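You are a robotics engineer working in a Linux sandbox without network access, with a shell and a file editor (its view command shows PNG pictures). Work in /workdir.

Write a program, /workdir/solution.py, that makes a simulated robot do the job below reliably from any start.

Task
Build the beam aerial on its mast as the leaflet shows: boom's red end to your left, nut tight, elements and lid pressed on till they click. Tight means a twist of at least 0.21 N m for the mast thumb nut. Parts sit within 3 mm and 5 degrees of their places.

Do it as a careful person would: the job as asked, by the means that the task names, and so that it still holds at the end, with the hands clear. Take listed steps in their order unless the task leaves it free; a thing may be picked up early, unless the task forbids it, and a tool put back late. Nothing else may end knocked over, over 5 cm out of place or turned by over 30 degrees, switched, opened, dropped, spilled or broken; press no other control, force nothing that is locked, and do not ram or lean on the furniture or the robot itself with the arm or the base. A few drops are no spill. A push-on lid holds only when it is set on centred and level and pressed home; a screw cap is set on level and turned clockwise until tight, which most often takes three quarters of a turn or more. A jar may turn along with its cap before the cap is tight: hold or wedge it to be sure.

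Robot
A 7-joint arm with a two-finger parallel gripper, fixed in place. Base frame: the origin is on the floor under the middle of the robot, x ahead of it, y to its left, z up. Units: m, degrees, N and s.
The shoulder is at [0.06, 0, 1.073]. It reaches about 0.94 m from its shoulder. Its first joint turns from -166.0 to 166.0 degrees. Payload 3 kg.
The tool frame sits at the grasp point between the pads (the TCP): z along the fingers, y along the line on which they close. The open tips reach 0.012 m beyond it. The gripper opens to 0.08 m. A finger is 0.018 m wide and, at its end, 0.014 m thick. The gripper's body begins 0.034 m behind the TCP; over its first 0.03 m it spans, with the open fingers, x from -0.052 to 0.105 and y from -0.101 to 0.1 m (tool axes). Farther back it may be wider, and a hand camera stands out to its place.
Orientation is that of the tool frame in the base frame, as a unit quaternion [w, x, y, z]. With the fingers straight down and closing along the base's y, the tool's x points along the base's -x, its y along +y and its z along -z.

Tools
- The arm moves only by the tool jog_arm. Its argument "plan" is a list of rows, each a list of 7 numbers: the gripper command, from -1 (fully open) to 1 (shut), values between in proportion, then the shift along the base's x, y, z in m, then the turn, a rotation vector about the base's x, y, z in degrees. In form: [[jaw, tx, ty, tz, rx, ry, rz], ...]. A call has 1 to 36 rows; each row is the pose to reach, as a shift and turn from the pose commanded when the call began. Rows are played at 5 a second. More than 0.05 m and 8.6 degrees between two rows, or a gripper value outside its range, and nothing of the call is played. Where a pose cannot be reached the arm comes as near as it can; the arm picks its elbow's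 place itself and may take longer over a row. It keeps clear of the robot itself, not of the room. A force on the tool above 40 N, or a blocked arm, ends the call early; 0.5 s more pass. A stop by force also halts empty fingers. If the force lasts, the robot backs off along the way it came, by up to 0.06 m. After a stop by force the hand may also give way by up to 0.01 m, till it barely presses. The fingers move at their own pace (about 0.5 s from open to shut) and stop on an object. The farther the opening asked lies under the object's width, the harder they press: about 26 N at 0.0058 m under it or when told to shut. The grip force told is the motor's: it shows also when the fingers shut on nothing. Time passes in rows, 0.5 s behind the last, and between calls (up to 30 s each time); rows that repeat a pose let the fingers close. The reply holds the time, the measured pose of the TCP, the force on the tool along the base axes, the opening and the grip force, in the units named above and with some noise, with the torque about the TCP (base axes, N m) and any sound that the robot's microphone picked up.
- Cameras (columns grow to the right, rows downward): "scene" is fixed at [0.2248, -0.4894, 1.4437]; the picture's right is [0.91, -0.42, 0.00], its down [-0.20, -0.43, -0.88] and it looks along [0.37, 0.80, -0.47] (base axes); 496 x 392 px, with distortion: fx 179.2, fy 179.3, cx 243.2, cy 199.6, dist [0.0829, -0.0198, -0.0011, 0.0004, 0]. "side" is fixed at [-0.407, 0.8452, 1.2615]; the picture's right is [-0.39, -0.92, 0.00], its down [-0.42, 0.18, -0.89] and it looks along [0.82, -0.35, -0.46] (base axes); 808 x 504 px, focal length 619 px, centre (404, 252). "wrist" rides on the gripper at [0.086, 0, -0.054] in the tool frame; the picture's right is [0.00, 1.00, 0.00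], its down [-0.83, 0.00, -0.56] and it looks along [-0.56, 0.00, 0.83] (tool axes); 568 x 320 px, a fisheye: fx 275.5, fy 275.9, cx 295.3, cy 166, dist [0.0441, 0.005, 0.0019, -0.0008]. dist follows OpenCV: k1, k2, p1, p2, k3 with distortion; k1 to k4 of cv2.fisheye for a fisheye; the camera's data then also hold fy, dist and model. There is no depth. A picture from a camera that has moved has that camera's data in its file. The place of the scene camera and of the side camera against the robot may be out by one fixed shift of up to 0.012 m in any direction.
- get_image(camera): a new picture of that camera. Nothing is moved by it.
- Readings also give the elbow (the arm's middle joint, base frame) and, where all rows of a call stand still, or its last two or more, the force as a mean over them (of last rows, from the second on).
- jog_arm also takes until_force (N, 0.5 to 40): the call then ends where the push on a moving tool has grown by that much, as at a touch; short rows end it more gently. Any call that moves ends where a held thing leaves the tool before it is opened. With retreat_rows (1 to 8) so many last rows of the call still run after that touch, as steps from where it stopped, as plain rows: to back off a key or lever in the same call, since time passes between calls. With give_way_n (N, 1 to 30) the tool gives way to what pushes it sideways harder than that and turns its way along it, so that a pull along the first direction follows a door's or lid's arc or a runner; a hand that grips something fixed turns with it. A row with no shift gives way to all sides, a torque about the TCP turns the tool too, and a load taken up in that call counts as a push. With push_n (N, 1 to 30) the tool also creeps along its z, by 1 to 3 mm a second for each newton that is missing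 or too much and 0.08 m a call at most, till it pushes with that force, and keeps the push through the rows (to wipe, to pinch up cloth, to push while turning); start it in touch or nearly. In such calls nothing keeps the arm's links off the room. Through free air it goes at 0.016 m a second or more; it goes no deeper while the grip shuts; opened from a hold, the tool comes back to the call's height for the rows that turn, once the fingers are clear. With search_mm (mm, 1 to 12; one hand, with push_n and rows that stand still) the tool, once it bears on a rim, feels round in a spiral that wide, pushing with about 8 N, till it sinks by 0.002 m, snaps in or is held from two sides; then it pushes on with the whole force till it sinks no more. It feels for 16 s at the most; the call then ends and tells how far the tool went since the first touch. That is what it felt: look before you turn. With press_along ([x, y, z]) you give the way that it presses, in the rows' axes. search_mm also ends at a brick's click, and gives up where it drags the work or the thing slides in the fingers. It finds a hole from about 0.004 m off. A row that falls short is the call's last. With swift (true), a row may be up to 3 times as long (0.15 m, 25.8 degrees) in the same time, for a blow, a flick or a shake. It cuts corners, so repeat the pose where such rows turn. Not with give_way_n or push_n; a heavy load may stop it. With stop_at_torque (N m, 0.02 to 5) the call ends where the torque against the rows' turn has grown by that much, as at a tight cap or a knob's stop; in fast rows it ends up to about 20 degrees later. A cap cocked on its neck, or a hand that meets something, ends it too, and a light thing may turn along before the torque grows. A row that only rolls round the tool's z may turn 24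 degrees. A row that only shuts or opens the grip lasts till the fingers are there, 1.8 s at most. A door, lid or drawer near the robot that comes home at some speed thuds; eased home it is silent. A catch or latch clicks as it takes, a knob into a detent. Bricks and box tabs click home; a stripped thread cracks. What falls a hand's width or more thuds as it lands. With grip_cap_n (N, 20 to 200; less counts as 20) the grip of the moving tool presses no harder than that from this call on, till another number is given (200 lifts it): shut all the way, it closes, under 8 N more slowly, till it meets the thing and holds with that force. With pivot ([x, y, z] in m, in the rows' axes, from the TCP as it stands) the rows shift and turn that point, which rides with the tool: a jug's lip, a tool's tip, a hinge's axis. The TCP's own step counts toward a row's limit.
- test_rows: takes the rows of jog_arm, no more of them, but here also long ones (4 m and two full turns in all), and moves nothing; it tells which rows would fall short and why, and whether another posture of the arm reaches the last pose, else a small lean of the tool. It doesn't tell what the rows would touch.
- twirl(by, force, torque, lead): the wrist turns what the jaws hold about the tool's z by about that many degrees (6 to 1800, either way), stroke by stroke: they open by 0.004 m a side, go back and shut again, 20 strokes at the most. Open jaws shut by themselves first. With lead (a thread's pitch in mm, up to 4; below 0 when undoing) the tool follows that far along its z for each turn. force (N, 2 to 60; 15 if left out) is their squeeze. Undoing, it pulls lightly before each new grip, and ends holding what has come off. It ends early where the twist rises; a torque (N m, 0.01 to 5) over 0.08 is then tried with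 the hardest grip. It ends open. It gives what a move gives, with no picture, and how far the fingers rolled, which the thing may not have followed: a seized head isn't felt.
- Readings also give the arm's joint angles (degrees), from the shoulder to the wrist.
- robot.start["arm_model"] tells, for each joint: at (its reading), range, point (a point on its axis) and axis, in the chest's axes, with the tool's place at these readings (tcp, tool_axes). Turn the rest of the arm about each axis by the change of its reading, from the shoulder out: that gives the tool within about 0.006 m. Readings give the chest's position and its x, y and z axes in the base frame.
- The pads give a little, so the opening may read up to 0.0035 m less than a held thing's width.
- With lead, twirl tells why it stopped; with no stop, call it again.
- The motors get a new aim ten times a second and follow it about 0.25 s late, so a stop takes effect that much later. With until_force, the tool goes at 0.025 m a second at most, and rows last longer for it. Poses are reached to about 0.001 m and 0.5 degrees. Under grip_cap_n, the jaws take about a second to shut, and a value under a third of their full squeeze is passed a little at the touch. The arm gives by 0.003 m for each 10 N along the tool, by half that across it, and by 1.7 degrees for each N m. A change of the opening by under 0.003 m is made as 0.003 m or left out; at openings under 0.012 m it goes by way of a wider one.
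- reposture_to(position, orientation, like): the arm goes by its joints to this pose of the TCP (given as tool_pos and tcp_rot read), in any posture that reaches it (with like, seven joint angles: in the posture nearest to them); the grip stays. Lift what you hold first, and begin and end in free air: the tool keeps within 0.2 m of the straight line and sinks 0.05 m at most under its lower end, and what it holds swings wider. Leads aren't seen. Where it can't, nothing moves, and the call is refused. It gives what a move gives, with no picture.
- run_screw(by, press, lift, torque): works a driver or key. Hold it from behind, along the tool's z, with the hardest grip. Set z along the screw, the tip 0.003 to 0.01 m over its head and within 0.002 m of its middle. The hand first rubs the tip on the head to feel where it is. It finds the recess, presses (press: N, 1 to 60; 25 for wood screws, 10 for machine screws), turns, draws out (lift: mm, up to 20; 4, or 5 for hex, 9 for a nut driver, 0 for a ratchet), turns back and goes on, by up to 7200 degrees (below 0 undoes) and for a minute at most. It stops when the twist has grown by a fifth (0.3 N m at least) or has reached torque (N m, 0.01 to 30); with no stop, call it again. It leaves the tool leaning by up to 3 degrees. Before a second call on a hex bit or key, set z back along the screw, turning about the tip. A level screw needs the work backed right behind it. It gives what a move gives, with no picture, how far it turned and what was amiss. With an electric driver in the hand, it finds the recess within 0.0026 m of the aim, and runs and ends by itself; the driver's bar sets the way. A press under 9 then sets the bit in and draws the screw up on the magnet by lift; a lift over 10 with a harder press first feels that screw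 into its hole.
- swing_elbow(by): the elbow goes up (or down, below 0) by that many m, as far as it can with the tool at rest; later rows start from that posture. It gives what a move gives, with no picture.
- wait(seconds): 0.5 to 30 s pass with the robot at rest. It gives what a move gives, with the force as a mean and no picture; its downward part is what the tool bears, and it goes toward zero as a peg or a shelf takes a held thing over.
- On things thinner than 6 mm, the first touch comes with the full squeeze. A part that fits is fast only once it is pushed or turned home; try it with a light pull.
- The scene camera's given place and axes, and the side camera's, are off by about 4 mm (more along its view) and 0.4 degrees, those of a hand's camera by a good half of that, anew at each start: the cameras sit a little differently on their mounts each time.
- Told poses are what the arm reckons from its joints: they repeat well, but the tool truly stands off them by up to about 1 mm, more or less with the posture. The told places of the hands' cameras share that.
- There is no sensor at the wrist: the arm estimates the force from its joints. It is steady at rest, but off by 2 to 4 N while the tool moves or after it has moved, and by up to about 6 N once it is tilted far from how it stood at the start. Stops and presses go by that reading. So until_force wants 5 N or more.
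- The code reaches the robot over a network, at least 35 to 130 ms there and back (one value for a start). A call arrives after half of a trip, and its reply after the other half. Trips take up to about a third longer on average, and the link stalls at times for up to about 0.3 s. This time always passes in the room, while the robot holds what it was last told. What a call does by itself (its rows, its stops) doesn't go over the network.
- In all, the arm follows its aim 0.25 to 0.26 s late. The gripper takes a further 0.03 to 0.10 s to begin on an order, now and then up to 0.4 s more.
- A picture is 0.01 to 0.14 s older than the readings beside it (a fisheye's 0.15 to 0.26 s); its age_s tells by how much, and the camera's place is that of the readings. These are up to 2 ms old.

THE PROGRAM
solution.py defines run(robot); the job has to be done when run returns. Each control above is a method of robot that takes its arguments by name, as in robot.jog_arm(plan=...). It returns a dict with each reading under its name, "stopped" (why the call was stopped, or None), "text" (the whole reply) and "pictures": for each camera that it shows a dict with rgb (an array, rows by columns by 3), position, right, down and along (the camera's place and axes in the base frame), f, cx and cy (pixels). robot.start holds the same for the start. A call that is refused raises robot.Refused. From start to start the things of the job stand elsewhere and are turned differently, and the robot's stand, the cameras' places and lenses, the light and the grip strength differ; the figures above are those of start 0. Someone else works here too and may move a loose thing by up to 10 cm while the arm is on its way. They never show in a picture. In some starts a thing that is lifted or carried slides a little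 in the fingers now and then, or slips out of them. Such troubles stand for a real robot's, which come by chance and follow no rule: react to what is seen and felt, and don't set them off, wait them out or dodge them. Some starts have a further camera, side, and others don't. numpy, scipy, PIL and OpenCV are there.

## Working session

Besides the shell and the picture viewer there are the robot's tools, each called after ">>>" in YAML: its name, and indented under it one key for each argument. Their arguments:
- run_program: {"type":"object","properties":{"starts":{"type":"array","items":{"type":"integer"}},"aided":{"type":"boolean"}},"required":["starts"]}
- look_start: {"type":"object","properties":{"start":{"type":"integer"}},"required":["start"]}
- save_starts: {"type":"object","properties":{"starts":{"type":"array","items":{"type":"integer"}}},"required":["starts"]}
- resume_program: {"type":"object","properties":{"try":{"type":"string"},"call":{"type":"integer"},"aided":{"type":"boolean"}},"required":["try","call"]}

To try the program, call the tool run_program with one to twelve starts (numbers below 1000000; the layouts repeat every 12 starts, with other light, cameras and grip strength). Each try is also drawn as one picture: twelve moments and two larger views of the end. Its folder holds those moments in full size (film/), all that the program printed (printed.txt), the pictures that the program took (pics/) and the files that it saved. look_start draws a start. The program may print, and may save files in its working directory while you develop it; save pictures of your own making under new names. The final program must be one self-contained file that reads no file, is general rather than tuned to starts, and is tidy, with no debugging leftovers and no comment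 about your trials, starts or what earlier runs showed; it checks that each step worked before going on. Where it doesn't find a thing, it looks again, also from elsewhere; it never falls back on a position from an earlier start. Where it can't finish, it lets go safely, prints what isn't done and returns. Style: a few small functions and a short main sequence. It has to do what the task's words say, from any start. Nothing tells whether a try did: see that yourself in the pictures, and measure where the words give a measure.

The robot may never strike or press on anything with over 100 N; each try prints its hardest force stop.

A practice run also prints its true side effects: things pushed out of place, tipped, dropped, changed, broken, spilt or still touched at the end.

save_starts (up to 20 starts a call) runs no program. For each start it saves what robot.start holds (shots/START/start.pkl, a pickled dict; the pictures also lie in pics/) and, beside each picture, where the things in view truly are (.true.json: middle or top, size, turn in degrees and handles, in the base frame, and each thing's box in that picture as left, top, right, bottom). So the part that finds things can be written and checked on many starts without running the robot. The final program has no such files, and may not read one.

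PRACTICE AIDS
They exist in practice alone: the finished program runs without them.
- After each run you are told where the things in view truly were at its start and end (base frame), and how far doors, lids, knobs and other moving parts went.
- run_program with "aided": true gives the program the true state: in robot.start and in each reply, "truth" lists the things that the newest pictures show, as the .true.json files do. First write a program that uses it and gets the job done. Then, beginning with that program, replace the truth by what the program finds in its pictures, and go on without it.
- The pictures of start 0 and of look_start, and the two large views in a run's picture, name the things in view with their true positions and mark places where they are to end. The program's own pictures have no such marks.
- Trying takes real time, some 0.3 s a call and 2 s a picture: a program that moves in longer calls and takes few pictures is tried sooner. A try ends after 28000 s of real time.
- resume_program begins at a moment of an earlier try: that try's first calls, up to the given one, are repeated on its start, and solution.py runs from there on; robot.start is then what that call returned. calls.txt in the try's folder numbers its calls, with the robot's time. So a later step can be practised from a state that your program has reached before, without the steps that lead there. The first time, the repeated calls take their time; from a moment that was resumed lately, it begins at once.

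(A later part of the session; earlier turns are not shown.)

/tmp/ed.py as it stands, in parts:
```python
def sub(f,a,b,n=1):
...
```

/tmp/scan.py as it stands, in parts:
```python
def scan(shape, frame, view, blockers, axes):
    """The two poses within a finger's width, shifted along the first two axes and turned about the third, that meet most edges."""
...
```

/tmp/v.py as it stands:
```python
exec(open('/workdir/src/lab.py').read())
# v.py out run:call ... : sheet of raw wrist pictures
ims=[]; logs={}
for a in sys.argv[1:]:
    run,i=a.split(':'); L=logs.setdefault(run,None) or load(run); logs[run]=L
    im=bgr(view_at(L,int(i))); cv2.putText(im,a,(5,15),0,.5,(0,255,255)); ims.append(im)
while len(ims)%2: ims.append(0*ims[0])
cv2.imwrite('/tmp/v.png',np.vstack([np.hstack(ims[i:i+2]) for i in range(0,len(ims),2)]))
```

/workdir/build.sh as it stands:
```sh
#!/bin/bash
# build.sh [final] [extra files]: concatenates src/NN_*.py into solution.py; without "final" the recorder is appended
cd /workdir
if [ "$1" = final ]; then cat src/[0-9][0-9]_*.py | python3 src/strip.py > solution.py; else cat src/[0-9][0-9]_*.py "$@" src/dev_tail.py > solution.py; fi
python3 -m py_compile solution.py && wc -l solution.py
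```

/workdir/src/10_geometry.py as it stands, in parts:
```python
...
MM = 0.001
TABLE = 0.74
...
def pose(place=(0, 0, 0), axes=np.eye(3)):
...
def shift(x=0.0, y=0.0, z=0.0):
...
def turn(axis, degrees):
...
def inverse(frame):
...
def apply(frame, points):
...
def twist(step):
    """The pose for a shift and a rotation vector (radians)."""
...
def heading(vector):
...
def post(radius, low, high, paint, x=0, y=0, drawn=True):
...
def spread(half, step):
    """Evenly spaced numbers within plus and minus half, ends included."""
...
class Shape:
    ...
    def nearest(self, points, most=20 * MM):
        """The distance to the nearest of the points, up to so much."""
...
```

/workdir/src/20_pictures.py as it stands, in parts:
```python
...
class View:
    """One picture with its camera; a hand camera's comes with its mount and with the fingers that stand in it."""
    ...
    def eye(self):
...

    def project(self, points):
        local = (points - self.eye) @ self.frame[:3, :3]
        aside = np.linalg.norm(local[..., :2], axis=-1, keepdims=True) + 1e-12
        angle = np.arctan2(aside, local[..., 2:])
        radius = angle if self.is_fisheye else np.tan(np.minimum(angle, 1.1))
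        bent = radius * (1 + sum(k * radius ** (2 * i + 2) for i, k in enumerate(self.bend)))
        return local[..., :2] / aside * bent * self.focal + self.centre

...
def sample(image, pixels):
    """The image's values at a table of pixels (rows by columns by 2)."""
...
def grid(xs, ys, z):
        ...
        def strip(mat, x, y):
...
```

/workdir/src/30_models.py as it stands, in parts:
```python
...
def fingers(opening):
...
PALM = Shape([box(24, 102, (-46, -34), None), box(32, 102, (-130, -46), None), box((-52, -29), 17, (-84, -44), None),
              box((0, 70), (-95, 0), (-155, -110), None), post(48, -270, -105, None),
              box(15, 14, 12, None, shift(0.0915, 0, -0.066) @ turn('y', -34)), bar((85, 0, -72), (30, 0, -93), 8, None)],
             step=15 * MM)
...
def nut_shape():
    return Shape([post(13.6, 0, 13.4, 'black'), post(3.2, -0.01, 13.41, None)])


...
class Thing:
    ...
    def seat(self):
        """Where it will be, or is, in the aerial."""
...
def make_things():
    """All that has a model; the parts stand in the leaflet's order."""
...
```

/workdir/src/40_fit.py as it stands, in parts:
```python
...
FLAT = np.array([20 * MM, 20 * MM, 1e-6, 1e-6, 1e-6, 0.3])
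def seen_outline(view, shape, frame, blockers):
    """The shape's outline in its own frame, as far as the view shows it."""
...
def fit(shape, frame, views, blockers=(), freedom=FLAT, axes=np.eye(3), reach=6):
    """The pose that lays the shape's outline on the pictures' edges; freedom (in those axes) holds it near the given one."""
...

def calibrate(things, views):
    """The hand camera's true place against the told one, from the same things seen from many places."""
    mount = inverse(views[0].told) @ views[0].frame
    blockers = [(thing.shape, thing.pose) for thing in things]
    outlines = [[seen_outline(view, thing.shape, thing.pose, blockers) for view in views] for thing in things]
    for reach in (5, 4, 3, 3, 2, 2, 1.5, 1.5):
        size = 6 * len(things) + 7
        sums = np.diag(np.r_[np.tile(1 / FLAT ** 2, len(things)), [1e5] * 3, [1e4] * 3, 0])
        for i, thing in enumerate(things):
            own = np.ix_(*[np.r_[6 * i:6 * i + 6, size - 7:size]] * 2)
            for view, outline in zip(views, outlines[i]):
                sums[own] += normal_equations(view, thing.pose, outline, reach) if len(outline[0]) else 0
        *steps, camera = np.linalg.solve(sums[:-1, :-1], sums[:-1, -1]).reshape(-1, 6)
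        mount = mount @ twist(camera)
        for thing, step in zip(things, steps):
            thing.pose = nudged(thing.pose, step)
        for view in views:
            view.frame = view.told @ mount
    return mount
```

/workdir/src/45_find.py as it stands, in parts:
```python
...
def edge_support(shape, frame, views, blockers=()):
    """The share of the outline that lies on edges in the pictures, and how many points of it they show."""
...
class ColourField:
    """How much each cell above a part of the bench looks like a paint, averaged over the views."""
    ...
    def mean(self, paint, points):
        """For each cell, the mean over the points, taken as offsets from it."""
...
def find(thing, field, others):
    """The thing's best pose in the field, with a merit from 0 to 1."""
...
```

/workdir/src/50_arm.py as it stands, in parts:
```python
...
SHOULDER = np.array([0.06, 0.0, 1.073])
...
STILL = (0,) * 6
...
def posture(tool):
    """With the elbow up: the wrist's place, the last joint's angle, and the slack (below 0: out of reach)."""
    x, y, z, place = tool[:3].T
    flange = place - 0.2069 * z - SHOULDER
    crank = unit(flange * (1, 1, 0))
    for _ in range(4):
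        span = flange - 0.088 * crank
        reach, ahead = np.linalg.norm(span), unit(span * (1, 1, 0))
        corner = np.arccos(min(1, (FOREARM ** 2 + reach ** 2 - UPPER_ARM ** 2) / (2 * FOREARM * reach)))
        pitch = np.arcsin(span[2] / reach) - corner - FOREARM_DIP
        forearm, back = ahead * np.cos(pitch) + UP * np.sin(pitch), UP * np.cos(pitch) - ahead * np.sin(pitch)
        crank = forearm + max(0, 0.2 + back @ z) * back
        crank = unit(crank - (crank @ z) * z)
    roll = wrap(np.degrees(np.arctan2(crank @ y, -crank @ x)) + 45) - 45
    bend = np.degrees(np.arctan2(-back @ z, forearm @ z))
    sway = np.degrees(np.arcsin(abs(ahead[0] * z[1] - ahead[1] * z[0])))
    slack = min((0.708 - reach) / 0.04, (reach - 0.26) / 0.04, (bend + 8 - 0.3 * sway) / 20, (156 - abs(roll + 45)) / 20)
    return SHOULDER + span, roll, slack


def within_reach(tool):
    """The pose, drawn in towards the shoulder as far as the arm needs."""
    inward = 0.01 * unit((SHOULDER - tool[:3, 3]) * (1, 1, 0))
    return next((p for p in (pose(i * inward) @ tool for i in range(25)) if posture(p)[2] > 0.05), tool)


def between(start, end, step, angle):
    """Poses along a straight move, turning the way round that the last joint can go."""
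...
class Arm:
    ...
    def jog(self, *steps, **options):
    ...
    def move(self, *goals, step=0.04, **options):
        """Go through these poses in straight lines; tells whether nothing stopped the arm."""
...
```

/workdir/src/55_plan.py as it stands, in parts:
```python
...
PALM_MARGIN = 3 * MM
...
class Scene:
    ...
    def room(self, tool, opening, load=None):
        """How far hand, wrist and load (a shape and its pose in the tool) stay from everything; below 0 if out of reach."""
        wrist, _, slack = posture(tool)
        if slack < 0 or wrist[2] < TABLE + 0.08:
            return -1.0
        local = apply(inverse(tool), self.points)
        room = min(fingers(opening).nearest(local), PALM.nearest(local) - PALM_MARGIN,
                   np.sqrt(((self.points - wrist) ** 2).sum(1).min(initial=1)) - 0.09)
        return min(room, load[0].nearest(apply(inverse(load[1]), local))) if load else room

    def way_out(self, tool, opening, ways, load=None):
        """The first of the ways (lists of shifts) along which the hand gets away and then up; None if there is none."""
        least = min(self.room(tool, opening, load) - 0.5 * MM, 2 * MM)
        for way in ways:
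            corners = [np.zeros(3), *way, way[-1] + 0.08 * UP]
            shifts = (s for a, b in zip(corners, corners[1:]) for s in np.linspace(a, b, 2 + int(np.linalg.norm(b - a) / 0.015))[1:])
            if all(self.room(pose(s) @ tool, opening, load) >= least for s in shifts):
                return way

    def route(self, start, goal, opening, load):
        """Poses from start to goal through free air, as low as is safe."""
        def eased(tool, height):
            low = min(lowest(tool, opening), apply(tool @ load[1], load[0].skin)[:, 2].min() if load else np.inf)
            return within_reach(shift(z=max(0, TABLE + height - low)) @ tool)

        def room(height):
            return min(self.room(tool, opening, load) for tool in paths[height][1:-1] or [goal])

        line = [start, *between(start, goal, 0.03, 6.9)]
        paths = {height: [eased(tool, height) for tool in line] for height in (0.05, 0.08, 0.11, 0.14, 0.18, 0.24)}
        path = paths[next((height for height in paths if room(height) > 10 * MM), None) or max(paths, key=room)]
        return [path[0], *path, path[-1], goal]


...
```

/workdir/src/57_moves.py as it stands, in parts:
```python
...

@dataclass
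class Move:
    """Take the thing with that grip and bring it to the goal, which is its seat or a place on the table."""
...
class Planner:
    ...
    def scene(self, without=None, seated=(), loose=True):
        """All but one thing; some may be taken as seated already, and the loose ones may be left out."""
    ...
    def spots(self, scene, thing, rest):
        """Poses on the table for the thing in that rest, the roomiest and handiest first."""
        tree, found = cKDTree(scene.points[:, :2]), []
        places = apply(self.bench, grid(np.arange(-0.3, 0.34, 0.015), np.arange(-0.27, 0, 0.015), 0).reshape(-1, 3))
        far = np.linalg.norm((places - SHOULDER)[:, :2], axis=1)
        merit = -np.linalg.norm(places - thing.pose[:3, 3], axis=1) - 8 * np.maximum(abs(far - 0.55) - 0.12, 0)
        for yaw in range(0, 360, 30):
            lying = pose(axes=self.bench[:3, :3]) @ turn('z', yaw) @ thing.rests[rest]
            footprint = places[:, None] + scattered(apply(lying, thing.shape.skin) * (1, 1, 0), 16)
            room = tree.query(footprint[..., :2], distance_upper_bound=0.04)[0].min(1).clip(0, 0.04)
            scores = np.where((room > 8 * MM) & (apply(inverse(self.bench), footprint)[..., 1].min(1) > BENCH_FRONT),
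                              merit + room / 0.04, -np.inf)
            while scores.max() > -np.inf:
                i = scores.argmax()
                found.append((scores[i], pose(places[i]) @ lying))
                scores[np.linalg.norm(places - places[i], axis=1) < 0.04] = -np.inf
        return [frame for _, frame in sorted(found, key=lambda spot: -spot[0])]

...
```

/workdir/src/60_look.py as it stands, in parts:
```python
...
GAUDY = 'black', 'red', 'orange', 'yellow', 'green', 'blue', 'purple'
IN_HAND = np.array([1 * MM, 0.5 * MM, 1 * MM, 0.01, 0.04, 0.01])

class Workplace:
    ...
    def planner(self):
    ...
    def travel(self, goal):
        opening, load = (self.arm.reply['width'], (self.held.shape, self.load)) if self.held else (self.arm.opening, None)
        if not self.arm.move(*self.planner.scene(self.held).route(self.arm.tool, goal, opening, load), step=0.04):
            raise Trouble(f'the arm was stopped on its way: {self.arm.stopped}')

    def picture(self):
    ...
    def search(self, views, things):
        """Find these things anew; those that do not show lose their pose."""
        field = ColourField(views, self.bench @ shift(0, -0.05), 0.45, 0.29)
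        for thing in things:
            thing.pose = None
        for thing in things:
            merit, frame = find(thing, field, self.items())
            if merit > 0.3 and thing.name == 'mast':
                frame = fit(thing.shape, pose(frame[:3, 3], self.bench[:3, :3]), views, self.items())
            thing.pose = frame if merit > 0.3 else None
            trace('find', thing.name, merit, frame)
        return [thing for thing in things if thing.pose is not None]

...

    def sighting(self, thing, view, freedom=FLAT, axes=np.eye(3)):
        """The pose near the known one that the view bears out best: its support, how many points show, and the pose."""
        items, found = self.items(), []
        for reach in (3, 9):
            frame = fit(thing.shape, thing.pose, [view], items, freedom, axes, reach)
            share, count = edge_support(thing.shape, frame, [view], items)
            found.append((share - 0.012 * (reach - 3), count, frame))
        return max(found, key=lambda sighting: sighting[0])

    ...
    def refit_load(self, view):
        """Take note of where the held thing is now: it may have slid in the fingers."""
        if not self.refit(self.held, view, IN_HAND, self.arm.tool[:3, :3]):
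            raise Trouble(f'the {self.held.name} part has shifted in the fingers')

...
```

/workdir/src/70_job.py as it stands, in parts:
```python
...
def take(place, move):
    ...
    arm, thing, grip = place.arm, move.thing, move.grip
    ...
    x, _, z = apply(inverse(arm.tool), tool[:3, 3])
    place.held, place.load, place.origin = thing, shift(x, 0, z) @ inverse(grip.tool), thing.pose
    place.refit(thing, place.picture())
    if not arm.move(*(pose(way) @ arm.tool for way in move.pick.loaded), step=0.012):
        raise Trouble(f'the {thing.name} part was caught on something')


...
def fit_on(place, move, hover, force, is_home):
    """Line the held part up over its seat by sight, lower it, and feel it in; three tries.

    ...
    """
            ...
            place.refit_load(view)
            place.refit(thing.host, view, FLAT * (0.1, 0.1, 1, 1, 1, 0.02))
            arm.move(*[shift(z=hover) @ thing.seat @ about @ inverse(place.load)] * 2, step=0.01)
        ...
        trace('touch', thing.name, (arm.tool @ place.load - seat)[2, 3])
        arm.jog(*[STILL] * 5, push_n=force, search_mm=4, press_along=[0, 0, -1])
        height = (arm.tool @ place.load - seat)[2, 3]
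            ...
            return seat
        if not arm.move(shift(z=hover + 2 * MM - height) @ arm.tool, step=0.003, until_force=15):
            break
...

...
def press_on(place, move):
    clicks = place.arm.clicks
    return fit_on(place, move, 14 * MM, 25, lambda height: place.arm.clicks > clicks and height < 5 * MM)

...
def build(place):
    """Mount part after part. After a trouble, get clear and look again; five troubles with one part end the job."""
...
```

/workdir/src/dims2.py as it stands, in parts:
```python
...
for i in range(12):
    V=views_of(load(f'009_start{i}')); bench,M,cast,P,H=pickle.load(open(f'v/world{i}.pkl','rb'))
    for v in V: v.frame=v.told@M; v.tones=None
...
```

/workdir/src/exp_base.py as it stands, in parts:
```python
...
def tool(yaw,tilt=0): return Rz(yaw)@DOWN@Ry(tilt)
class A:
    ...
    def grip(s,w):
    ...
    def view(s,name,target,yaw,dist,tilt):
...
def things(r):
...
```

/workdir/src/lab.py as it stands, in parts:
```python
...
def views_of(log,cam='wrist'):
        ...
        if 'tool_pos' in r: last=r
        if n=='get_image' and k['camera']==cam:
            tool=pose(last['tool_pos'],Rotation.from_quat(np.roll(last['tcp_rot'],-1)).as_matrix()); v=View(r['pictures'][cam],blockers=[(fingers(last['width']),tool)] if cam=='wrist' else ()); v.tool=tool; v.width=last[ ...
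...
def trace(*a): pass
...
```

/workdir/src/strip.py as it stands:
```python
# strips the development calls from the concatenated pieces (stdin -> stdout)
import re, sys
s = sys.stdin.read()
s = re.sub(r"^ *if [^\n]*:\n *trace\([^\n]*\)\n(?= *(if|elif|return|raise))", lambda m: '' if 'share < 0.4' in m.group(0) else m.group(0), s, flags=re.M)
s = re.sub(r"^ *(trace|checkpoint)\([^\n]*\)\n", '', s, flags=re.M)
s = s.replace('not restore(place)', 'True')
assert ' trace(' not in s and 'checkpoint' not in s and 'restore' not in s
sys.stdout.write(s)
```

```bash
cd /workdir && cp -r src v/src_016 && python3 - <<'E'
exec(open('/tmp/ed.py').read())
sub('30_models.py',"Shape([post(13.6, 0, 13.4, 'black'), post(3.2, -0.01, 13.41, None)])","Shape([post(13.6, 3.7, 13.7, 'black'), post(7.8, 0, 3.7, 'black'), post(3.3, -0.01, 13.71, None)])")
sub('40_fit.py','''def calibrate(things, views):''','''def scan(shape, frame, view, blockers, axes):
    """The two poses nearby that meet most edges: shifted along the first two axes, turned about the third."""
    at, along, *_ = seen_outline(view, shape, frame, blockers)
    if not len(at):
        return []
    points, middle = apply(frame, at), apply(frame, shape.middle)
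    tangent = view.project(apply(frame, at + 1e-4 * along)) - view.project(points)
    slants = np.round(np.arctan2(tangent[:, 1], tangent[:, 0]) * 8 / np.pi).astype(int) % 8
    shifts, found = grid(*[spread(12 * MM, 1.5 * MM)] * 2, 0).reshape(-1, 3) @ axes.T, []
    for angle in spread(min(0.2, 12 * MM / shape.radius), 2 * MM / shape.radius):
        turned = pose(middle) @ twist(np.r_[0, 0, 0, angle * axes[:, 2]]) @ pose(-middle)
        pixels = view.project(apply(turned, points) + shifts[:, None])
        scores = sum(sample(view.edges[slant], pixels[:, slants == slant]).sum(1) for slant in set(slants))
        found.append((scores.max(), pose(shifts[scores.argmax()]) @ turned @ frame))
    return [start for _, start in sorted(found, key=lambda start: -start[0])[:2]]


def calibrate(things, views):''')
sub('20_pictures.py','''    def project(self, points):''','''    @functools.cached_property
    def edges(self):
        """For each of eight slants, how clear an edge runs that way at each pixel."""
        dx, dy = (cv2.Sobel(self.rgb, -1, *order) / (self.rgb.mean(2, keepdims=True) + 40) for order in ((1, 0), (0, 1)))
        steps = (np.linalg.norm(dy * np.cos(a) - dx * np.sin(a), axis=2) for a in np.arange(8) * np.pi / 8)
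        return [cv2.GaussianBlur(np.float32(step - 0.2).clip(0, 1), (0, 0), 1.2) for step in steps]

    def project(self, points):''')
s=open('src/60_look.py').read(); a=s.index('    def sighting('); b=s.index('        thing.pose = frame\n        if thing is self.held')
s=s[:a]+'''    def sighting(self, thing, view):
        """The pose near the known one that the view bears out best: its support, how many points show, and the pose."""
        items, axes, freedom = self.items(), np.eye(3), FLAT if thing.is_loose else MOUNTED
        if thing is self.held:
            axes, freedom = self.arm.tool[:3, (2, 0, 1)], IN_HAND

        def trial(start):
            frame = fit(thing.shape, start, [view], items, freedom, axes, reach=4)
            return *edge_support(thing.shape, frame, [view], items), frame

        known = trial(thing.pose)
        others = map(trial, scan(thing.shape, thing.pose, view, items, axes) if thing.is_loose else ())
        return max((o for o in others if o[0] > max(0.48, known[0] + 0.11)), key=lambda o: o[0], default=known)

    def refit(self, thing, view):
        """Correct the thing's pose if the view shows it clearly, and tell whether it does. What it bears follows it."""
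        share, count, frame = self.sighting(thing, view)
        trace('refit', thing.name, share, count, inverse(thing.pose) @ frame)
        if share < (0.22 if thing is self.held else 0.33):
            return False
'''+s[b:]
open('src/60_look.py','w').write(s)
sub('60_look.py',"IN_HAND = np.array([1 * MM, 0.5 * MM, 1 * MM, 0.01, 0.04, 0.01])","IN_HAND = np.array([1 * MM, 1 * MM, 0.5 * MM, 0.01, 0.01, 0.04])\nMOUNTED = FLAT * (0.1, 0.1, 1, 1, 1, 0.02)")
sub('60_look.py',"self.refit(self.held, view, IN_HAND, self.arm.tool[:3, :3])","self.refit(self.held, view)")
sub('70_job.py',"place.refit(thing.host, view, FLAT * (0.1, 0.1, 1, 1, 1, 0.02))","place.refit(thing.host, view)")
# the first in-hand picture: the part still lies on the table
sub('70_job.py','''    place.held, place.load, place.origin = thing, shift(x, 0, z) @ inverse(grip.tool), thing.pose
    place.refit(thing, place.picture())
''','''    place.origin = thing.pose = arm.tool @ shift(x, 0, z) @ inverse(grip.tool)
    place.refit(thing, place.picture())
    place.held, place.load = thing, inverse(arm.tool) @ thing.pose
''')
# feeling in
s=open('src/70_job.py').read(); a=s.index("        arm.jog(*[STILL] * 5, push_n=force"); b=s.index("        if not arm.move(shift(z=hover + 2")
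s=s[:a]+'''        for is_last in (False, True):
            arm.jog(*[STILL] * 5, push_n=force, search_mm=4, press_along=[0, 0, -1])
            along, _, height = apply(inverse(seat), (arm.tool @ place.load)[:3, 3])
            trace('search', thing.name, height, along, np.array(arm.reply.get('the tool went since the first touch', 0)) * 1e3, arm.reply.get('heard'), (arm.stopped or '')[17:50])
            if is_home(height):
                return seat
            if not is_last:
                arm.move(pose(-along * seat[:3, 0]) @ arm.tool, step=0.001, until_force=12)
'''+s[b:]
open('src/70_job.py','w').write(s)
sub('70_job.py',"lambda height: place.arm.clicks > clicks and height < 5 * MM","lambda _: place.arm.clicks > clicks")
# reach and routes
sub('50_arm.py',"(0.708 - reach) / 0.04","(0.714 - reach) / 0.045")
sub('50_arm.py',"if posture(p)[2] > 0.05), tool)","if posture(p)[2] > 0.15), tool)")
sub('55_plan.py','''stay from everything; below 0 if out of reach."""
        wrist, _, slack = posture(tool)
        if slack < 0 or wrist[2] < TABLE + 0.08:
            return -1.0
        local = apply(inverse(tool), self.points)
        room = min(fingers(opening).nearest(local), PALM.nearest(local) - PALM_MARGIN,
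''','''stay from everything."""
        wrist, local = posture(tool)[0], apply(inverse(tool), self.points)
        room = min(fingers(opening).nearest(local), PALM.nearest(local) - PALM_MARGIN, wrist[2] - TABLE - 0.08,
''')
sub('55_plan.py',"            if all(self.room(pose(s) @ tool, opening, load) >= least for s in shifts):","            if all(posture(p)[2] > 0 and self.room(p, opening, load) >= least for p in (pose(s) @ tool for s in shifts)):")
sub('55_plan.py','''    def route(self, start, goal, opening, load):
        """Poses from start to goal through free air, as low as is safe."""''','''    def route(self, stations, opening, load):
        """Poses from station to station through free air, as low as is safe."""''')
sub('55_plan.py',"for tool in paths[height][1:-1] or [goal])","for tool in paths[height][1:-1] or stations)")
sub('55_plan.py',"        line = [start, *between(start, goal, 0.03, 6.9)]\n","        line = stations[:1] + [tool for leg in zip(stations, stations[1:]) for tool in between(*leg, 0.03, 6.9)]\n")
sub('55_plan.py',"        return [path[0], *path, path[-1], goal]","        trace('route', len(path), (path[len(path) // 2][2, 3] - TABLE), min(posture(p)[2] for p in path), min(self.room(tool, opening, load) for tool in path[1:-1] or path))\n        return [path[0], *path, path[-1], stations[-1]]")
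sub('60_look.py','''        opening, load = (self.arm.reply['width'], (self.held.shape, self.load)) if self.held else (self.arm.opening, None)
        if not self.arm.move(*self.planner.scene(self.held).route(self.arm.tool, goal, opening, load), step=0.04):
''','''        """Go to that pose. A part is carried along the open strip of the mat, away from aerial and edge."""
        stations, opening, load = [self.arm.tool, goal], self.arm.opening, None
        if self.held:
            opening, load = self.arm.reply['width'], (self.held.shape, self.load)
            depths = [apply(inverse(self.bench), tool[:3, 3])[1] for tool in stations]
            stations[1:1] = [pose((np.clip(y, *OPEN_STRIP) - y) * self.bench[:3, 1]) @ tool for y, tool in zip(depths, stations)]
        if not self.arm.move(*self.planner.scene(self.held).route(stations, opening, load)):
''')
sub('57_moves.py',"@dataclass\nclass Move:","OPEN_STRIP = -0.2, -0.11\n\n\n@dataclass\nclass Move:")
sub('57_moves.py','''        places = apply(self.bench, grid(np.arange(-0.3, 0.34, 0.015), np.arange(-0.27, 0, 0.015), 0).reshape(-1, 3))
        far = np.linalg.norm((places - SHOULDER)[:, :2], axis=1)
        merit = -np.linalg.norm(places - thing.pose[:3, 3], axis=1) - 8 * np.maximum(abs(far - 0.55) - 0.12, 0)
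''','''        places = grid(np.arange(-0.3, 0.34, 0.015), np.arange(-0.27, 0, 0.015), 0).reshape(-1, 3)
        merit = -6 * np.linalg.norm(places[:, :2] - places[:, :2].clip((-0.2, OPEN_STRIP[0]), (0.24, OPEN_STRIP[1])), axis=1)
        places = apply(self.bench, places)
        far = np.linalg.norm((places - SHOULDER)[:, :2], axis=1)
        merit -= np.linalg.norm(places - thing.pose[:3, 3], axis=1) + 8 * np.maximum(abs(far - 0.55) - 0.12, 0)
''')
E
./build.sh; cat /tmp/p.py; cat /tmp/par.sh
```

```text
1372 solution.py
exec(open('/workdir/src/lab.py').read())
def lean(T): return round(np.degrees(np.arcsin(T[2,0])))
for i in map(int,sys.argv[1:]):
    bench,M,cast,P,H=pickle.load(open(f'v/world{i}.pkl','rb')); things=make_things()
    for n,T in P.items(): things[n].pose=T
    if things['mast'].pose[:3,0]@bench[:3,0]<0: things['mast'].pose=things['mast'].pose@turn('z',180)
    t0=time.time(); line=[]; tool=pose((.408,.126,1.09))@DOWN; worst=1
    try:
        while any(t.is_loose for t in things.values()) and len(line)<40:
            pl=Planner(things,bench,H); m=pl.next_move(); th=m.thing
            a,b=th.pose@m.grip.tool,m.goal@m.grip.tool
            line.append(f"{th.name.upper() if m.mounts else th.name}{'' if m.mounts else str(th.rest)+'>'}")
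            s=pose(m.pick.empty[-1])@a; sc=pl.scene(); r=sc.route(tool,s,m.pick.opening,None); worst=min(worst,min(sc.room(p,m.pick.opening) for p in r[1:-2] or [s]))
            ld=(th.shape,inverse(m.grip.tool)); sc=pl.scene(th); r=sc.route(pose(m.pick.loaded[-1])@a,shift(z=STANDOFF)@b,m.grip.width,ld); worst=min(worst,min(sc.room(p,m.grip.width,ld) for p in r[1:-2] or [s]))
            tool=pose(m.place.empty[-1])@b
            th.pose=m.goal; th.is_loose=not m.mounts
            line[-1]+=f"{'' if m.mounts else th.rest}({lean(a)},{lean(b)}"+(f",c{m.pick.cost:.1f}" if m.pick.cost>.5 else '')+(f",C{m.place.cost:.1f}" if m.place.cost>2.3 else '')+')'
    except Trouble as e: line.append('!!! '+str(e))
    print(i,round(time.time()-t0),len(line),'room',round(worst*1e3),' '.join(line))
python3 $1 0 1 2 3 4 5 > /tmp/o1 2>&1 & python3 $1 6 7 8 9 10 11 > /tmp/o2 2>&1; wait; cat /tmp/o1 /tmp/o2
```

```bash
cd /workdir && export OMP_NUM_THREADS=1 OPENBLAS_NUM_THREADS=1; sed -i 's/sc.route(tool,s,/sc.route([tool,s],/; s/sc.route(pose(m.pick.loaded\[-1\])@a,shift(z=STANDOFF)@b,/sc.route([pose(m.pick.loaded[-1])@a,shift(z=STANDOFF)@b],/' /tmp/p.py; bash /tmp/par.sh /tmp/p.py | sed 's/([^)]*)//g' | cut -c1-250; cat > /tmp/f.py <<'E'
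# find test on survey datasets: all things against truth
exec(open('/workdir/src/lab.py').read())
for i in sys.argv[1:]:
    L=load(f'009_start{i}'); bench,M,cast,P,H=pickle.load(open(f'/workdir/v/world{i}.pkl','rb')); things=make_things()
    V=[View(L[j][2]['pictures']['wrist'],M,cast,v.blockers) for j,v in zip([j for j,l in enumerate(L) if l[0]=='get_image' and l[1]['camera']=='wrist'],views_of(L))]
    field=ColourField(V,bench@shift(0,-.05),.45,.29); out=[]
    for n in ('nut','lid'):
        items=[(things[k].shape,p) for k,p in P.items() if k!=n]
        m,f=find(things[n],field,items); things[n].pose=f; sc=[]
        for r,rest in enumerate(things[n].rests):
            if abs(rest[2,2])>.9:
                g=fit(things[n].shape,shift(*apply(f,things[n].shape.middle)[:2],TABLE)@turn('z',heading(f[:3,1])-90)@rest,V,items); sc.append(np.round(edge_support(things[n].shape,g,V,items),2).tolist())
        out.append(f'{n} {m:.2f} rest {things[n].rest} {sc}')
    print(i,out)
E
bash /tmp/par.sh /tmp/f.py
```

```text
0 28 17 room 10 green0>0 blue0>0 lid0>0 BOOM NUT WHITE BLACK red1>1 red1>0 RED orange1>0 ORANGE YELLOW GREEN BLUE PURPLE LID
1 26 18 room 9 nut0>0 lid0>0 BOOM NUT orange1>1 WHITE BLACK red1>1 red1>0 RED orange1>0 ORANGE YELLOW GREEN blue1>0 BLUE PURPLE LID
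2 32 20 room 10 green1>1 BOOM NUT WHITE BLACK yellow0>0 red1>1 red1>0 RED orange1>1 orange1>0 ORANGE YELLOW green1>0 GREEN blue1>1 blue1>0 BLUE PURPLE LID
3 39 22 room 10 nut0>0 lid0>0 BOOM NUT white1>1 white1>0 WHITE BLACK green0>0 red1>1 red1>0 RED orange1>1 orange1>0 ORANGE yellow1>1 yellow1>0 YELLOW GREEN BLUE PURPLE LID
4 27 17 room 10 white1>0 lid0>0 BOOM NUT WHITE BLACK red1>1 red1>0 RED orange1>1 orange1>0 ORANGE YELLOW GREEN BLUE PURPLE LID
5 30 18 room 12 white1>1 orange1>0 yellow0>0 lid0>0 BOOM NUT white1>0 WHITE BLACK red1>1 red1>0 RED ORANGE YELLOW GREEN BLUE PURPLE LID
6 30 22 room 8 nut0>0 BOOM NUT WHITE BLACK red1>1 red1>0 RED yellow0>0 orange1>1 orange1>0 ORANGE YELLOW GREEN BLUE purple1>1 purple1>0 PURPLE lid2>2 lid2>1 lid1>0 LID
7 22 20 room 11 nut0>0 blue0>0 BOOM NUT lid0>0 WHITE BLACK red1>1 red1>0 RED orange1>1 orange1>0 ORANGE yellow1>1 yellow1>0 YELLOW GREEN BLUE PURPLE LID
8 35 23 room 12 lid0>0 BOOM nut0>0 NUT white1>1 white1>0 WHITE BLACK red1>1 red1>0 RED purple1>1 orange1>1 orange1>0 ORANGE YELLOW GREEN blue1>1 blue1>0 BLUE purple1>0 PURPLE LID
9 33 20 room 10 black0>0 blue0>0 lid0>0 BOOM NUT WHITE BLACK red1>1 red1>0 RED orange1>1 orange1>0 ORANGE YELLOW GREEN BLUE purple1>1 purple1>0 PURPLE LID
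10 32 20 room 8 white1>1 yellow1>1 lid0>0 BOOM NUT orange1>1 white1>0 WHITE BLACK red1>1 red1>0 RED orange1>0 ORANGE yellow1>0 YELLOW GREEN BLUE PURPLE LID
11 30 17 room 12 BOOM NUT lid0>0 WHITE purple0>0 BLACK RED orange1>1 orange1>0 ORANGE YELLOW green1>0 GREEN blue1>0 BLUE PURPLE LID
0 ['nut 0.84 rest 0 [[0.91, 265.0], [0.61, 347.0]]', 'lid 0.81 rest 0 [[0.85, 412.8], [0.67, 596.6]]']
1 ['nut 0.88 rest 0 [[0.91, 524.8], [0.48, 680.4]]', 'lid 0.64 rest 0 [[0.67, 515.8], [0.52, 732.8]]']
2 ['nut 0.78 rest 0 [[0.83, 275.4], [0.52, 343.2]]', 'lid 0.77 rest 0 [[0.81, 409.6], [0.64, 582.8]]']
3 ['nut 0.87 rest 0 [[0.91, 523.6], [0.5, 687.0]]', 'lid 0.70 rest 0 [[0.72, 728.2], [0.56, 1025.6]]']
4 ['nut 0.85 rest 0 [[0.9, 387.8], [0.5, 513.8]]', 'lid 0.66 rest 0 [[0.68, 608.8], [0.55, 857.0]]']
5 ['nut 0.80 rest 0 [[0.87, 234.4], [0.62, 301.6]]', 'lid 0.67 rest 0 [[0.69, 730.4], [0.54, 1009.6]]']
6 ['nut 0.89 rest 0 [[0.92, 537.2], [0.48, 705.0]]', 'lid 0.75 rest 0 [[0.8, 337.6], [0.66, 480.2]]']
7 ['nut 0.84 rest 0 [[0.93, 201.0], [0.63, 264.0]]', 'lid 0.61 rest 0 [[0.63, 634.6], [0.5, 889.2]]']
8 ['nut 0.82 rest 0 [[0.88, 318.2], [0.5, 401.6]]', 'lid 0.70 rest 0 [[0.74, 369.6], [0.57, 531.4]]']
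9 ['nut 0.84 rest 0 [[0.9, 278.2], [0.49, 369.0]]', 'lid 0.75 rest 0 [[0.79, 402.8], [0.63, 558.6]]']
10 ['nut 0.78 rest 0 [[0.82, 378.6], [0.52, 476.2]]', 'lid 0.64 rest 0 [[0.66, 506.0], [0.5, 728.2]]']
11 ['nut 0.76 rest 0 [[0.81, 291.0], [0.59, 373.0]]', 'lid 0.63 rest 0 [[0.64, 690.0], [0.48, 989.8]]']
```

```bash
cd /workdir
./build.sh
```

```text
1372 solution.py
```

>>> run_program:
  starts: [6,9,10,20,16,14,23,13]
  aided: true

```text
start 6: the program ran to its end; ended at 1059 s after 526 calls; force stops 0; side effects: none; picture: runs/017_start6/film.png
truly, at the start (base frame, m): aerial boom middle [0.398, 0.218, 0.747], turned -42.0 degrees; mast thumb nut middle [0.701, 0.306, 0.747], turned -24.0 degrees; white reflector element middle [0.576, 0.179, 0.753], turned -42.0 degrees; black dipole element middle [0.467, 0.349, 0.757], turned -41.0 degrees; red director element middle [0.801, 0.139, 0.75], turned 96.0 degrees; orange director element middle [0.317, 0.43, 0.75], turned -87.0 degrees; yellow director element middle [0.595, 0.3, 0.753], turned -34.0 degrees; green director element middle [0.412, 0.391, 0.753], turned -50.0 degrees; blue director element middle [0.619, 0.13, 0.753], turned -35.0 degrees; purple director element middle [0.487, 0.281, 0.75], turned 149.0 degrees; dipole lid middle [0.516, 0.622, 0.746], turned -148.0 degrees; blue test plug middle [0.328, 0.56, 0.746], turned -45.0 degrees; blue test lead middle [0.225, 0.494, 0.743]; blue test plug middle [0.292, 0.597, 0.746], turned -45.0 degrees; black test plug middle [0.254, 0.635, 0.746], turned -45.0 degrees; black test lead middle [0.151, 0.568, 0.743]
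truly, at the end (base frame, m): aerial boom middle [0.602, 0.367, 0.807], turned -46.0 degrees; mast thumb nut middle [0.605, 0.364, 0.822], turned -105.0 degrees; white reflector element middle [0.48, 0.491, 0.817], turned -46.0 degrees; black dipole element middle [0.512, 0.458, 0.821], turned -46.0 degrees; red director element middle [0.544, 0.425, 0.817], turned -45.0 degrees; orange director element middle [0.575, 0.394, 0.817], turned -45.0 degrees; yellow director element middle [0.634, 0.334, 0.817], turned -46.0 degrees; green director element middle [0.666, 0.301, 0.817], turned -46.0 degrees; blue director element middle [0.698, 0.268, 0.817], turned -45.0 degrees; purple director element middle [0.731, 0.236, 0.817], turned -46.0 degrees; dipole lid middle [0.512, 0.458, 0.836], turned 134.0 degrees; blue test plug middle [0.328, 0.56, 0.746], turned -45.0 degrees; beam aerial leaflet middle [0.814, 0.461, 0.873], turned -61.0 degrees; blue test plug middle [0.292, 0.597, 0.746], turned -45.0 degrees; blue test lead middle [0.225, 0.494, 0.743]; black test plug middle [0.254, 0.635, 0.746], turned -45.0 degrees
the part slipped out of the fingers; looking again
the part slipped out of the fingers; looking again
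The aerial is built.

start 9: the program ran to its end; ended at 879 s after 416 calls; force stops 0; side effects: none; picture: runs/017_start9/film.png
truly, at the start (base frame, m): aerial boom middle [0.282, 0.437, 0.747], turned -44.0 degrees; mast thumb nut middle [0.483, 0.43, 0.747], turned 135.0 degrees; white reflector element middle [0.468, 0.533, 0.753], turned -43.0 degrees; black dipole element middle [0.339, 0.744, 0.757], turned -35.0 degrees; red director element middle [0.54, 0.355, 0.75], turned -147.0 degrees; orange director element middle [0.131, 0.681, 0.75], turned -88.0 degrees; yellow director element middle [0.273, 0.604, 0.753], turned -50.0 degrees; green director element middle [0.207, 0.626, 0.753], turned -35.0 degrees; blue director element middle [0.54, 0.514, 0.753], turned -66.0 degrees; purple director element middle [0.374, 0.549, 0.75], turned -47.0 degrees; dipole lid middle [0.294, 0.817, 0.746], turned -56.0 degrees
truly, at the end (base frame, m): aerial boom middle [0.461, 0.649, 0.807], turned -46.0 degrees; mast thumb nut middle [0.463, 0.647, 0.822], turned 170.0 degrees; white reflector element middle [0.34, 0.776, 0.817], turned -46.0 degrees; black dipole element middle [0.372, 0.742, 0.821], turned -47.0 degrees; red director element middle [0.404, 0.709, 0.817], turned 133.0 degrees; orange director element middle [0.434, 0.677, 0.817], turned -46.0 degrees; yellow director element middle [0.492, 0.616, 0.817], turned -46.0 degrees; green director element middle [0.524, 0.583, 0.817], turned -46.0 degrees; blue director element middle [0.556, 0.55, 0.817], turned 134.0 degrees; purple director element middle [0.588, 0.517, 0.817], turned -46.0 degrees; dipole lid middle [0.372, 0.742, 0.836], turned -46.0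 degrees; beam aerial leaflet middle [0.585, 0.757, 0.873], turned -47.0 degrees; blue test plug middle [0.187, 0.843, 0.746], turned -45.0 degrees; blue test plug middle [0.15, 0.88, 0.746], turned -45.0 degrees; blue test lead middle [0.084, 0.777, 0.743]; black test plug middle [0.113, 0.917, 0.746], turned -45.0 degrees
The aerial is built.

start 10: the program ran to its end; ended at 992 s after 471 calls; force stops 0; side effects: none; picture: runs/017_start10/film.png
truly, at the start (base frame, m): aerial boom middle [0.217, 0.465, 0.747], turned -44.0 degrees; mast thumb nut middle [0.593, 0.543, 0.747], turned 164.0 degrees; white reflector element middle [0.441, 0.54, 0.75], turned 32.0 degrees; black dipole element middle [0.233, 0.624, 0.757], turned -47.0 degrees; red director element middle [0.498, 0.414, 0.75], turned -42.0 degrees; orange director element middle [0.179, 0.725, 0.75], turned 128.0 degrees; yellow director element middle [0.346, 0.622, 0.75], turned 6.0 degrees; green director element middle [0.193, 0.658, 0.753], turned -50.0 degrees; blue director element middle [0.384, 0.431, 0.753], turned -45.0 degrees; purple director element middle [0.286, 0.54, 0.753], turned -23.0 degrees; dipole lid middle [0.291, 0.798, 0.746], turned 70.0 degrees
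truly, at the end (base frame, m): aerial boom middle [0.39, 0.649, 0.807], turned -44.0 degrees; mast thumb nut middle [0.392, 0.647, 0.822], turned 65.0 degrees; white reflector element middle [0.265, 0.77, 0.817], turned -44.0 degrees; black dipole element middle [0.298, 0.738, 0.821], turned -44.0 degrees; red director element middle [0.331, 0.706, 0.817], turned 136.0 degrees; orange director element middle [0.362, 0.676, 0.817], turned -44.0 degrees; yellow director element middle [0.423, 0.617, 0.817], turned 136.0 degrees; green director element middle [0.456, 0.586, 0.817], turned -44.0 degrees; blue director element middle [0.489, 0.554, 0.817], turned -44.0 degrees; purple director element middle [0.522, 0.522, 0.817], turned -44.0 degrees; dipole lid middle [0.298, 0.738, 0.836], turned 136.0 degrees; blue test plug middle [0.116, 0.843, 0.746], turned -45.0 degrees; blue test plug middle [0.08, 0.88, 0.746], turned -45.0 degrees; beam aerial leaflet middle [0.63, 0.733, 0.873], turned -38.0 degrees; blue test lead middle [0.013, 0.777, 0.743]; black test plug middle [0.042, 0.917, 0.746], turned -45.0 degrees
the part slipped out of the fingers; looking again
The aerial is built.

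start 20: the program ran to its end; ended at 946 s after 473 calls; force stops 0; side effects: none; picture: runs/017_start20/film.png
truly, at the start (base frame, m): aerial boom middle [0.476, 0.293, 0.747], turned -89.0 degrees; mast thumb nut middle [0.767, 0.025, 0.747], turned 46.0 degrees; white reflector element middle [0.63, 0.15, 0.75], turned 83.0 degrees; black dipole element middle [0.619, 0.319, 0.757], turned -93.0 degrees; red director element middle [0.508, -0.006, 0.75], turned 161.0 degrees; orange director element middle [0.665, 0.459, 0.75], turned -46.0 degrees; yellow director element middle [0.555, 0.242, 0.753], turned -99.0 degrees; green director element middle [0.554, 0.397, 0.753], turned -95.0 degrees; blue director element middle [0.642, 0.072, 0.75], turned 85.0 degrees; purple director element middle [0.666, 0.257, 0.75], turned 104.0 degrees; dipole lid middle [0.808, 0.46, 0.746], turned 110.0 degrees
truly, at the end (base frame, m): aerial boom middle [0.735, 0.233, 0.807], turned -89.0 degrees; mast thumb nut middle [0.735, 0.23, 0.822], turned 143.0 degrees; white reflector element middle [0.732, 0.408, 0.817], turned -89.0 degrees; black dipole element middle [0.732, 0.362, 0.821], turned -89.0 degrees; red director element middle [0.733, 0.316, 0.817], turned 91.0 degrees; orange director element middle [0.734, 0.272, 0.817], turned 91.0 degrees; yellow director element middle [0.736, 0.188, 0.817], turned -89.0 degrees; green director element middle [0.737, 0.142, 0.817], turned -89.0 degrees; blue director element middle [0.737, 0.096, 0.817], turned 91.0 degrees; purple director element middle [0.738, 0.05, 0.817], turned -89.0 degrees; dipole lid middle [0.732, 0.362, 0.836], turned -89.0 degrees; beam aerial leaflet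 middle [0.927, 0.19, 0.873], turned -92.0 degrees; blue test plug middle [0.678, 0.564, 0.746], turned -90.0 degrees; blue test plug middle [0.678, 0.616, 0.746], turned -90.0 degrees; blue test lead middle [0.558, 0.59, 0.743]; black test plug middle [0.678, 0.669, 0.746], turned -90.0 degrees
The aerial is built.

start 16: the program ran to its end; ended at 787 s after 362 calls; force stops 0; side effects: none; picture: runs/017_start16/film.png
truly, at the start (base frame, m): aerial boom middle [0.197, 0.5, 0.747], turned -44.0 degrees; mast thumb nut middle [0.568, 0.599, 0.747], turned 85.0 degrees; white reflector element middle [0.504, 0.482, 0.75], turned 24.0 degrees; black dipole element middle [0.309, 0.611, 0.757], turned 129.0 degrees; red director element middle [0.522, 0.323, 0.75], turned 78.0 degrees; orange director element middle [0.146, 0.675, 0.75], turned 119.0 degrees; yellow director element middle [0.388, 0.514, 0.753], turned -38.0 degrees; green director element middle [0.234, 0.635, 0.753], turned -57.0 degrees; blue director element middle [0.397, 0.43, 0.753], turned -43.0 degrees; purple director element middle [0.302, 0.512, 0.753], turned -28.0 degrees; dipole lid middle [0.414, 0.777, 0.746], turned -106.0 degrees
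truly, at the end (base frame, m): aerial boom middle [0.425, 0.614, 0.807], turned -46.0 degrees; mast thumb nut middle [0.428, 0.612, 0.822], turned -64.0 degrees; white reflector element middle [0.305, 0.74, 0.817], turned 134.0 degrees; black dipole element middle [0.336, 0.707, 0.821], turned 134.0 degrees; red director element middle [0.368, 0.673, 0.817], turned 134.0 degrees; orange director element middle [0.399, 0.642, 0.817], turned -46.0 degrees; yellow director element middle [0.457, 0.581, 0.817], turned -46.0 degrees; green director element middle [0.489, 0.548, 0.817], turned -46.0 degrees; blue director element middle [0.521, 0.515, 0.817], turned -46.0 degrees; purple director element middle [0.553, 0.482, 0.817], turned -46.0 degrees; dipole lid middle [0.336, 0.707, 0.836], turned -46.0 degrees; beam aerial leaflet middle [0.568, 0.848, 0.873], turned -42.0 degrees; blue test plug middle [0.152, 0.808, 0.746], turned -45.0 degrees; blue test plug middle [0.115, 0.845, 0.746], turned -45.0 degrees; blue test lead middle [0.048, 0.741, 0.743]; black test plug middle [0.077, 0.882, 0.746], turned -45.0 degrees
The aerial is built.

start 14: the program ran to its end; ended at 4881 s after 3512 calls; force stops 0; side effects: none; picture: runs/017_start14/film.png
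truly, at the start (base frame, m): aerial boom middle [0.211, 0.464, 0.747], turned -43.0 degrees; mast thumb nut middle [0.589, 0.503, 0.747], turned -138.0 degrees; white reflector element middle [0.343, 0.484, 0.753], turned -49.0 degrees; black dipole element middle [0.244, 0.607, 0.757], turned -42.0 degrees; red director element middle [0.461, 0.324, 0.75], turned 53.0 degrees; orange director element middle [0.088, 0.728, 0.75], turned 13.0 degrees; yellow director element middle [0.363, 0.586, 0.753], turned -52.0 degrees; green director element middle [0.248, 0.735, 0.75], turned -13.0 degrees; blue director element middle [0.471, 0.437, 0.75], turned -148.0 degrees; purple director element middle [0.268, 0.56, 0.753], turned -52.0 degrees; dipole lid middle [0.154, 0.778, 0.746], turned -152.0 degrees
truly, at the end (base frame, m): aerial boom middle [0.39, 0.649, 0.807], turned -44.0 degrees; mast thumb nut middle [0.392, 0.647, 0.822], turned -51.0 degrees; white reflector element middle [0.265, 0.771, 0.817], turned -44.0 degrees; black dipole element middle [0.298, 0.739, 0.821], turned -44.0 degrees; red director element middle [0.331, 0.707, 0.817], turned 136.0 degrees; orange director element middle [0.362, 0.676, 0.817], turned -44.0 degrees; yellow director element middle [0.423, 0.618, 0.817], turned 136.0 degrees; green director element middle [0.224, 0.726, 0.75], turned 154.0 degrees; blue director element middle [0.471, 0.437, 0.75], turned -148.0 degrees; purple director element middle [0.268, 0.56, 0.753], turned -52.0 degrees; dipole lid middle [0.121, 0.657, 0.746], turned -40.0 degrees; blue test lead middle [0.013, 0.777, 0.743]; blue test plug middle [0.116, 0.843, 0.746], turned -45.0 degrees; blue test plug middle [0.08, 0.88, 0.746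], turned -45.0 degrees; black test plug middle [0.042, 0.917, 0.746], turned -45.0 degrees; black test lead middle [-0.061, 0.851, 0.743]
the green part has been moved; looking again
the part slipped out of the fingers; looking again
the part slipped out of the fingers; looking again
the part slipped out of the fingers; looking again
the part slipped out of the fingers; looking again
the lid part has shifted in the fingers; looking again
the part slipped out of the fingers; looking again
Not mounted: green, blue, purple, lid

start 23: the program ran to its end; ended at 967 s after 450 calls; force stops 0; side effects: none; picture: runs/017_start23/film.png
truly, at the start (base frame, m): aerial boom middle [0.3, 0.393, 0.747], turned -45.0 degrees; mast thumb nut middle [0.691, 0.368, 0.747], turned 30.0 degrees; white reflector element middle [0.459, 0.372, 0.753], turned -49.0 degrees; black dipole element middle [0.363, 0.53, 0.757], turned -55.0 degrees; red director element middle [0.547, 0.278, 0.753], turned -67.0 degrees; orange director element middle [0.222, 0.62, 0.75], turned 100.0 degrees; yellow director element middle [0.417, 0.393, 0.753], turned -44.0 degrees; green director element middle [0.293, 0.552, 0.75], turned 140.0 degrees; blue director element middle [0.512, 0.335, 0.75], turned -56.0 degrees; purple director element middle [0.446, 0.515, 0.753], turned -40.0 degrees; dipole lid middle [0.356, 0.62, 0.746], turned -158.0 degrees; swab tube middle [0.615, 0.12, 0.783], turned -35.0 degrees; flux jar middle [0.675, 0.18, 0.764], turned -35.0 degrees; alcohol bottle middle [0.735, 0.24, 0.789], turned -35.0 degrees
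truly, at the end (base frame, m): aerial boom middle [0.496, 0.543, 0.807], turned -46.0 degrees; mast thumb nut middle [0.499, 0.541, 0.822], turned 123.0 degrees; white reflector element middle [0.374, 0.668, 0.817], turned -46.0 degrees; black dipole element middle [0.407, 0.635, 0.821], turned 135.0 degrees; red director element middle [0.439, 0.602, 0.817], turned -46.0 degrees; orange director element middle [0.469, 0.571, 0.817], turned -46.0 degrees; yellow director element middle [0.528, 0.511, 0.817], turned -46.0 degrees; green director element middle [0.56, 0.478, 0.817], turned 134.0 degrees; blue director element middle [0.592, 0.445, 0.817], turned -46.0 degrees; purple director element middle [0.624, 0.412, 0.817], turned 135.0 degrees; dipole lid middle [0.407, 0.635, 0.836], turned 135.0 degrees; beam aerial leaflet middle [0.6, 0.676, 0.873], turned -28.0 degrees; blue test plug middle [0.222, 0.737, 0.746], turned -45.0 degrees; blue test plug middle [0.186, 0.774, 0.746], turned -45.0 degrees; blue test lead middle [0.119, 0.67, 0.743]; black test plug middle [0.148, 0.811, 0.746], turned -45.0 degrees
the black part has been moved; looking again
the part slipped out of the fingers; looking again
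The aerial is built.

start 13: the program ran to its end; ended at 814 s after 381 calls; force stops 0; side effects: none; picture: runs/017_start13/film.png
truly, at the start (base frame, m): aerial boom middle [0.209, 0.469, 0.747], turned -47.0 degrees; mast thumb nut middle [0.511, 0.579, 0.747], turned -6.0 degrees; white reflector element middle [0.356, 0.478, 0.753], turned -56.0 degrees; black dipole element middle [0.251, 0.639, 0.757], turned -35.0 degrees; red director element middle [0.454, 0.343, 0.75], turned -169.0 degrees; orange director element middle [0.208, 0.738, 0.75], turned 50.0 degrees; yellow director element middle [0.346, 0.577, 0.753], turned -42.0 degrees; green director element middle [0.143, 0.653, 0.753], turned -35.0 degrees; blue director element middle [0.415, 0.43, 0.75], turned -38.0 degrees; purple director element middle [0.272, 0.581, 0.753], turned -46.0 degrees; dipole lid middle [0.314, 0.805, 0.746], turned -123.0 degrees; blue test lead middle [0.013, 0.777, 0.743]
truly, at the end (base frame, m): aerial boom middle [0.39, 0.649, 0.807], turned -44.0 degrees; mast thumb nut middle [0.392, 0.647, 0.822], turned 80.0 degrees; white reflector element middle [0.265, 0.771, 0.817], turned -44.0 degrees; black dipole element middle [0.298, 0.739, 0.821], turned -44.0 degrees; red director element middle [0.331, 0.707, 0.817], turned -45.0 degrees; orange director element middle [0.363, 0.676, 0.817], turned -44.0 degrees; yellow director element middle [0.423, 0.617, 0.817], turned -44.0 degrees; green director element middle [0.456, 0.585, 0.817], turned -44.0 degrees; blue director element middle [0.488, 0.553, 0.817], turned 136.0 degrees; purple director element middle [0.521, 0.521, 0.817], turned -44.0 degrees; dipole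 lid middle [0.298, 0.739, 0.836], turned -45.0 degrees; beam aerial leaflet middle [0.563, 0.769, 0.873], turned -43.0 degrees; blue test plug middle [0.116, 0.843, 0.746], turned -45.0 degrees; blue test plug middle [0.08, 0.88, 0.746], turned -45.0 degrees; blue test lead middle [0.013, 0.777, 0.743]; black test plug middle [0.042, 0.917, 0.746], turned -45.0 degrees
The aerial is built.
```

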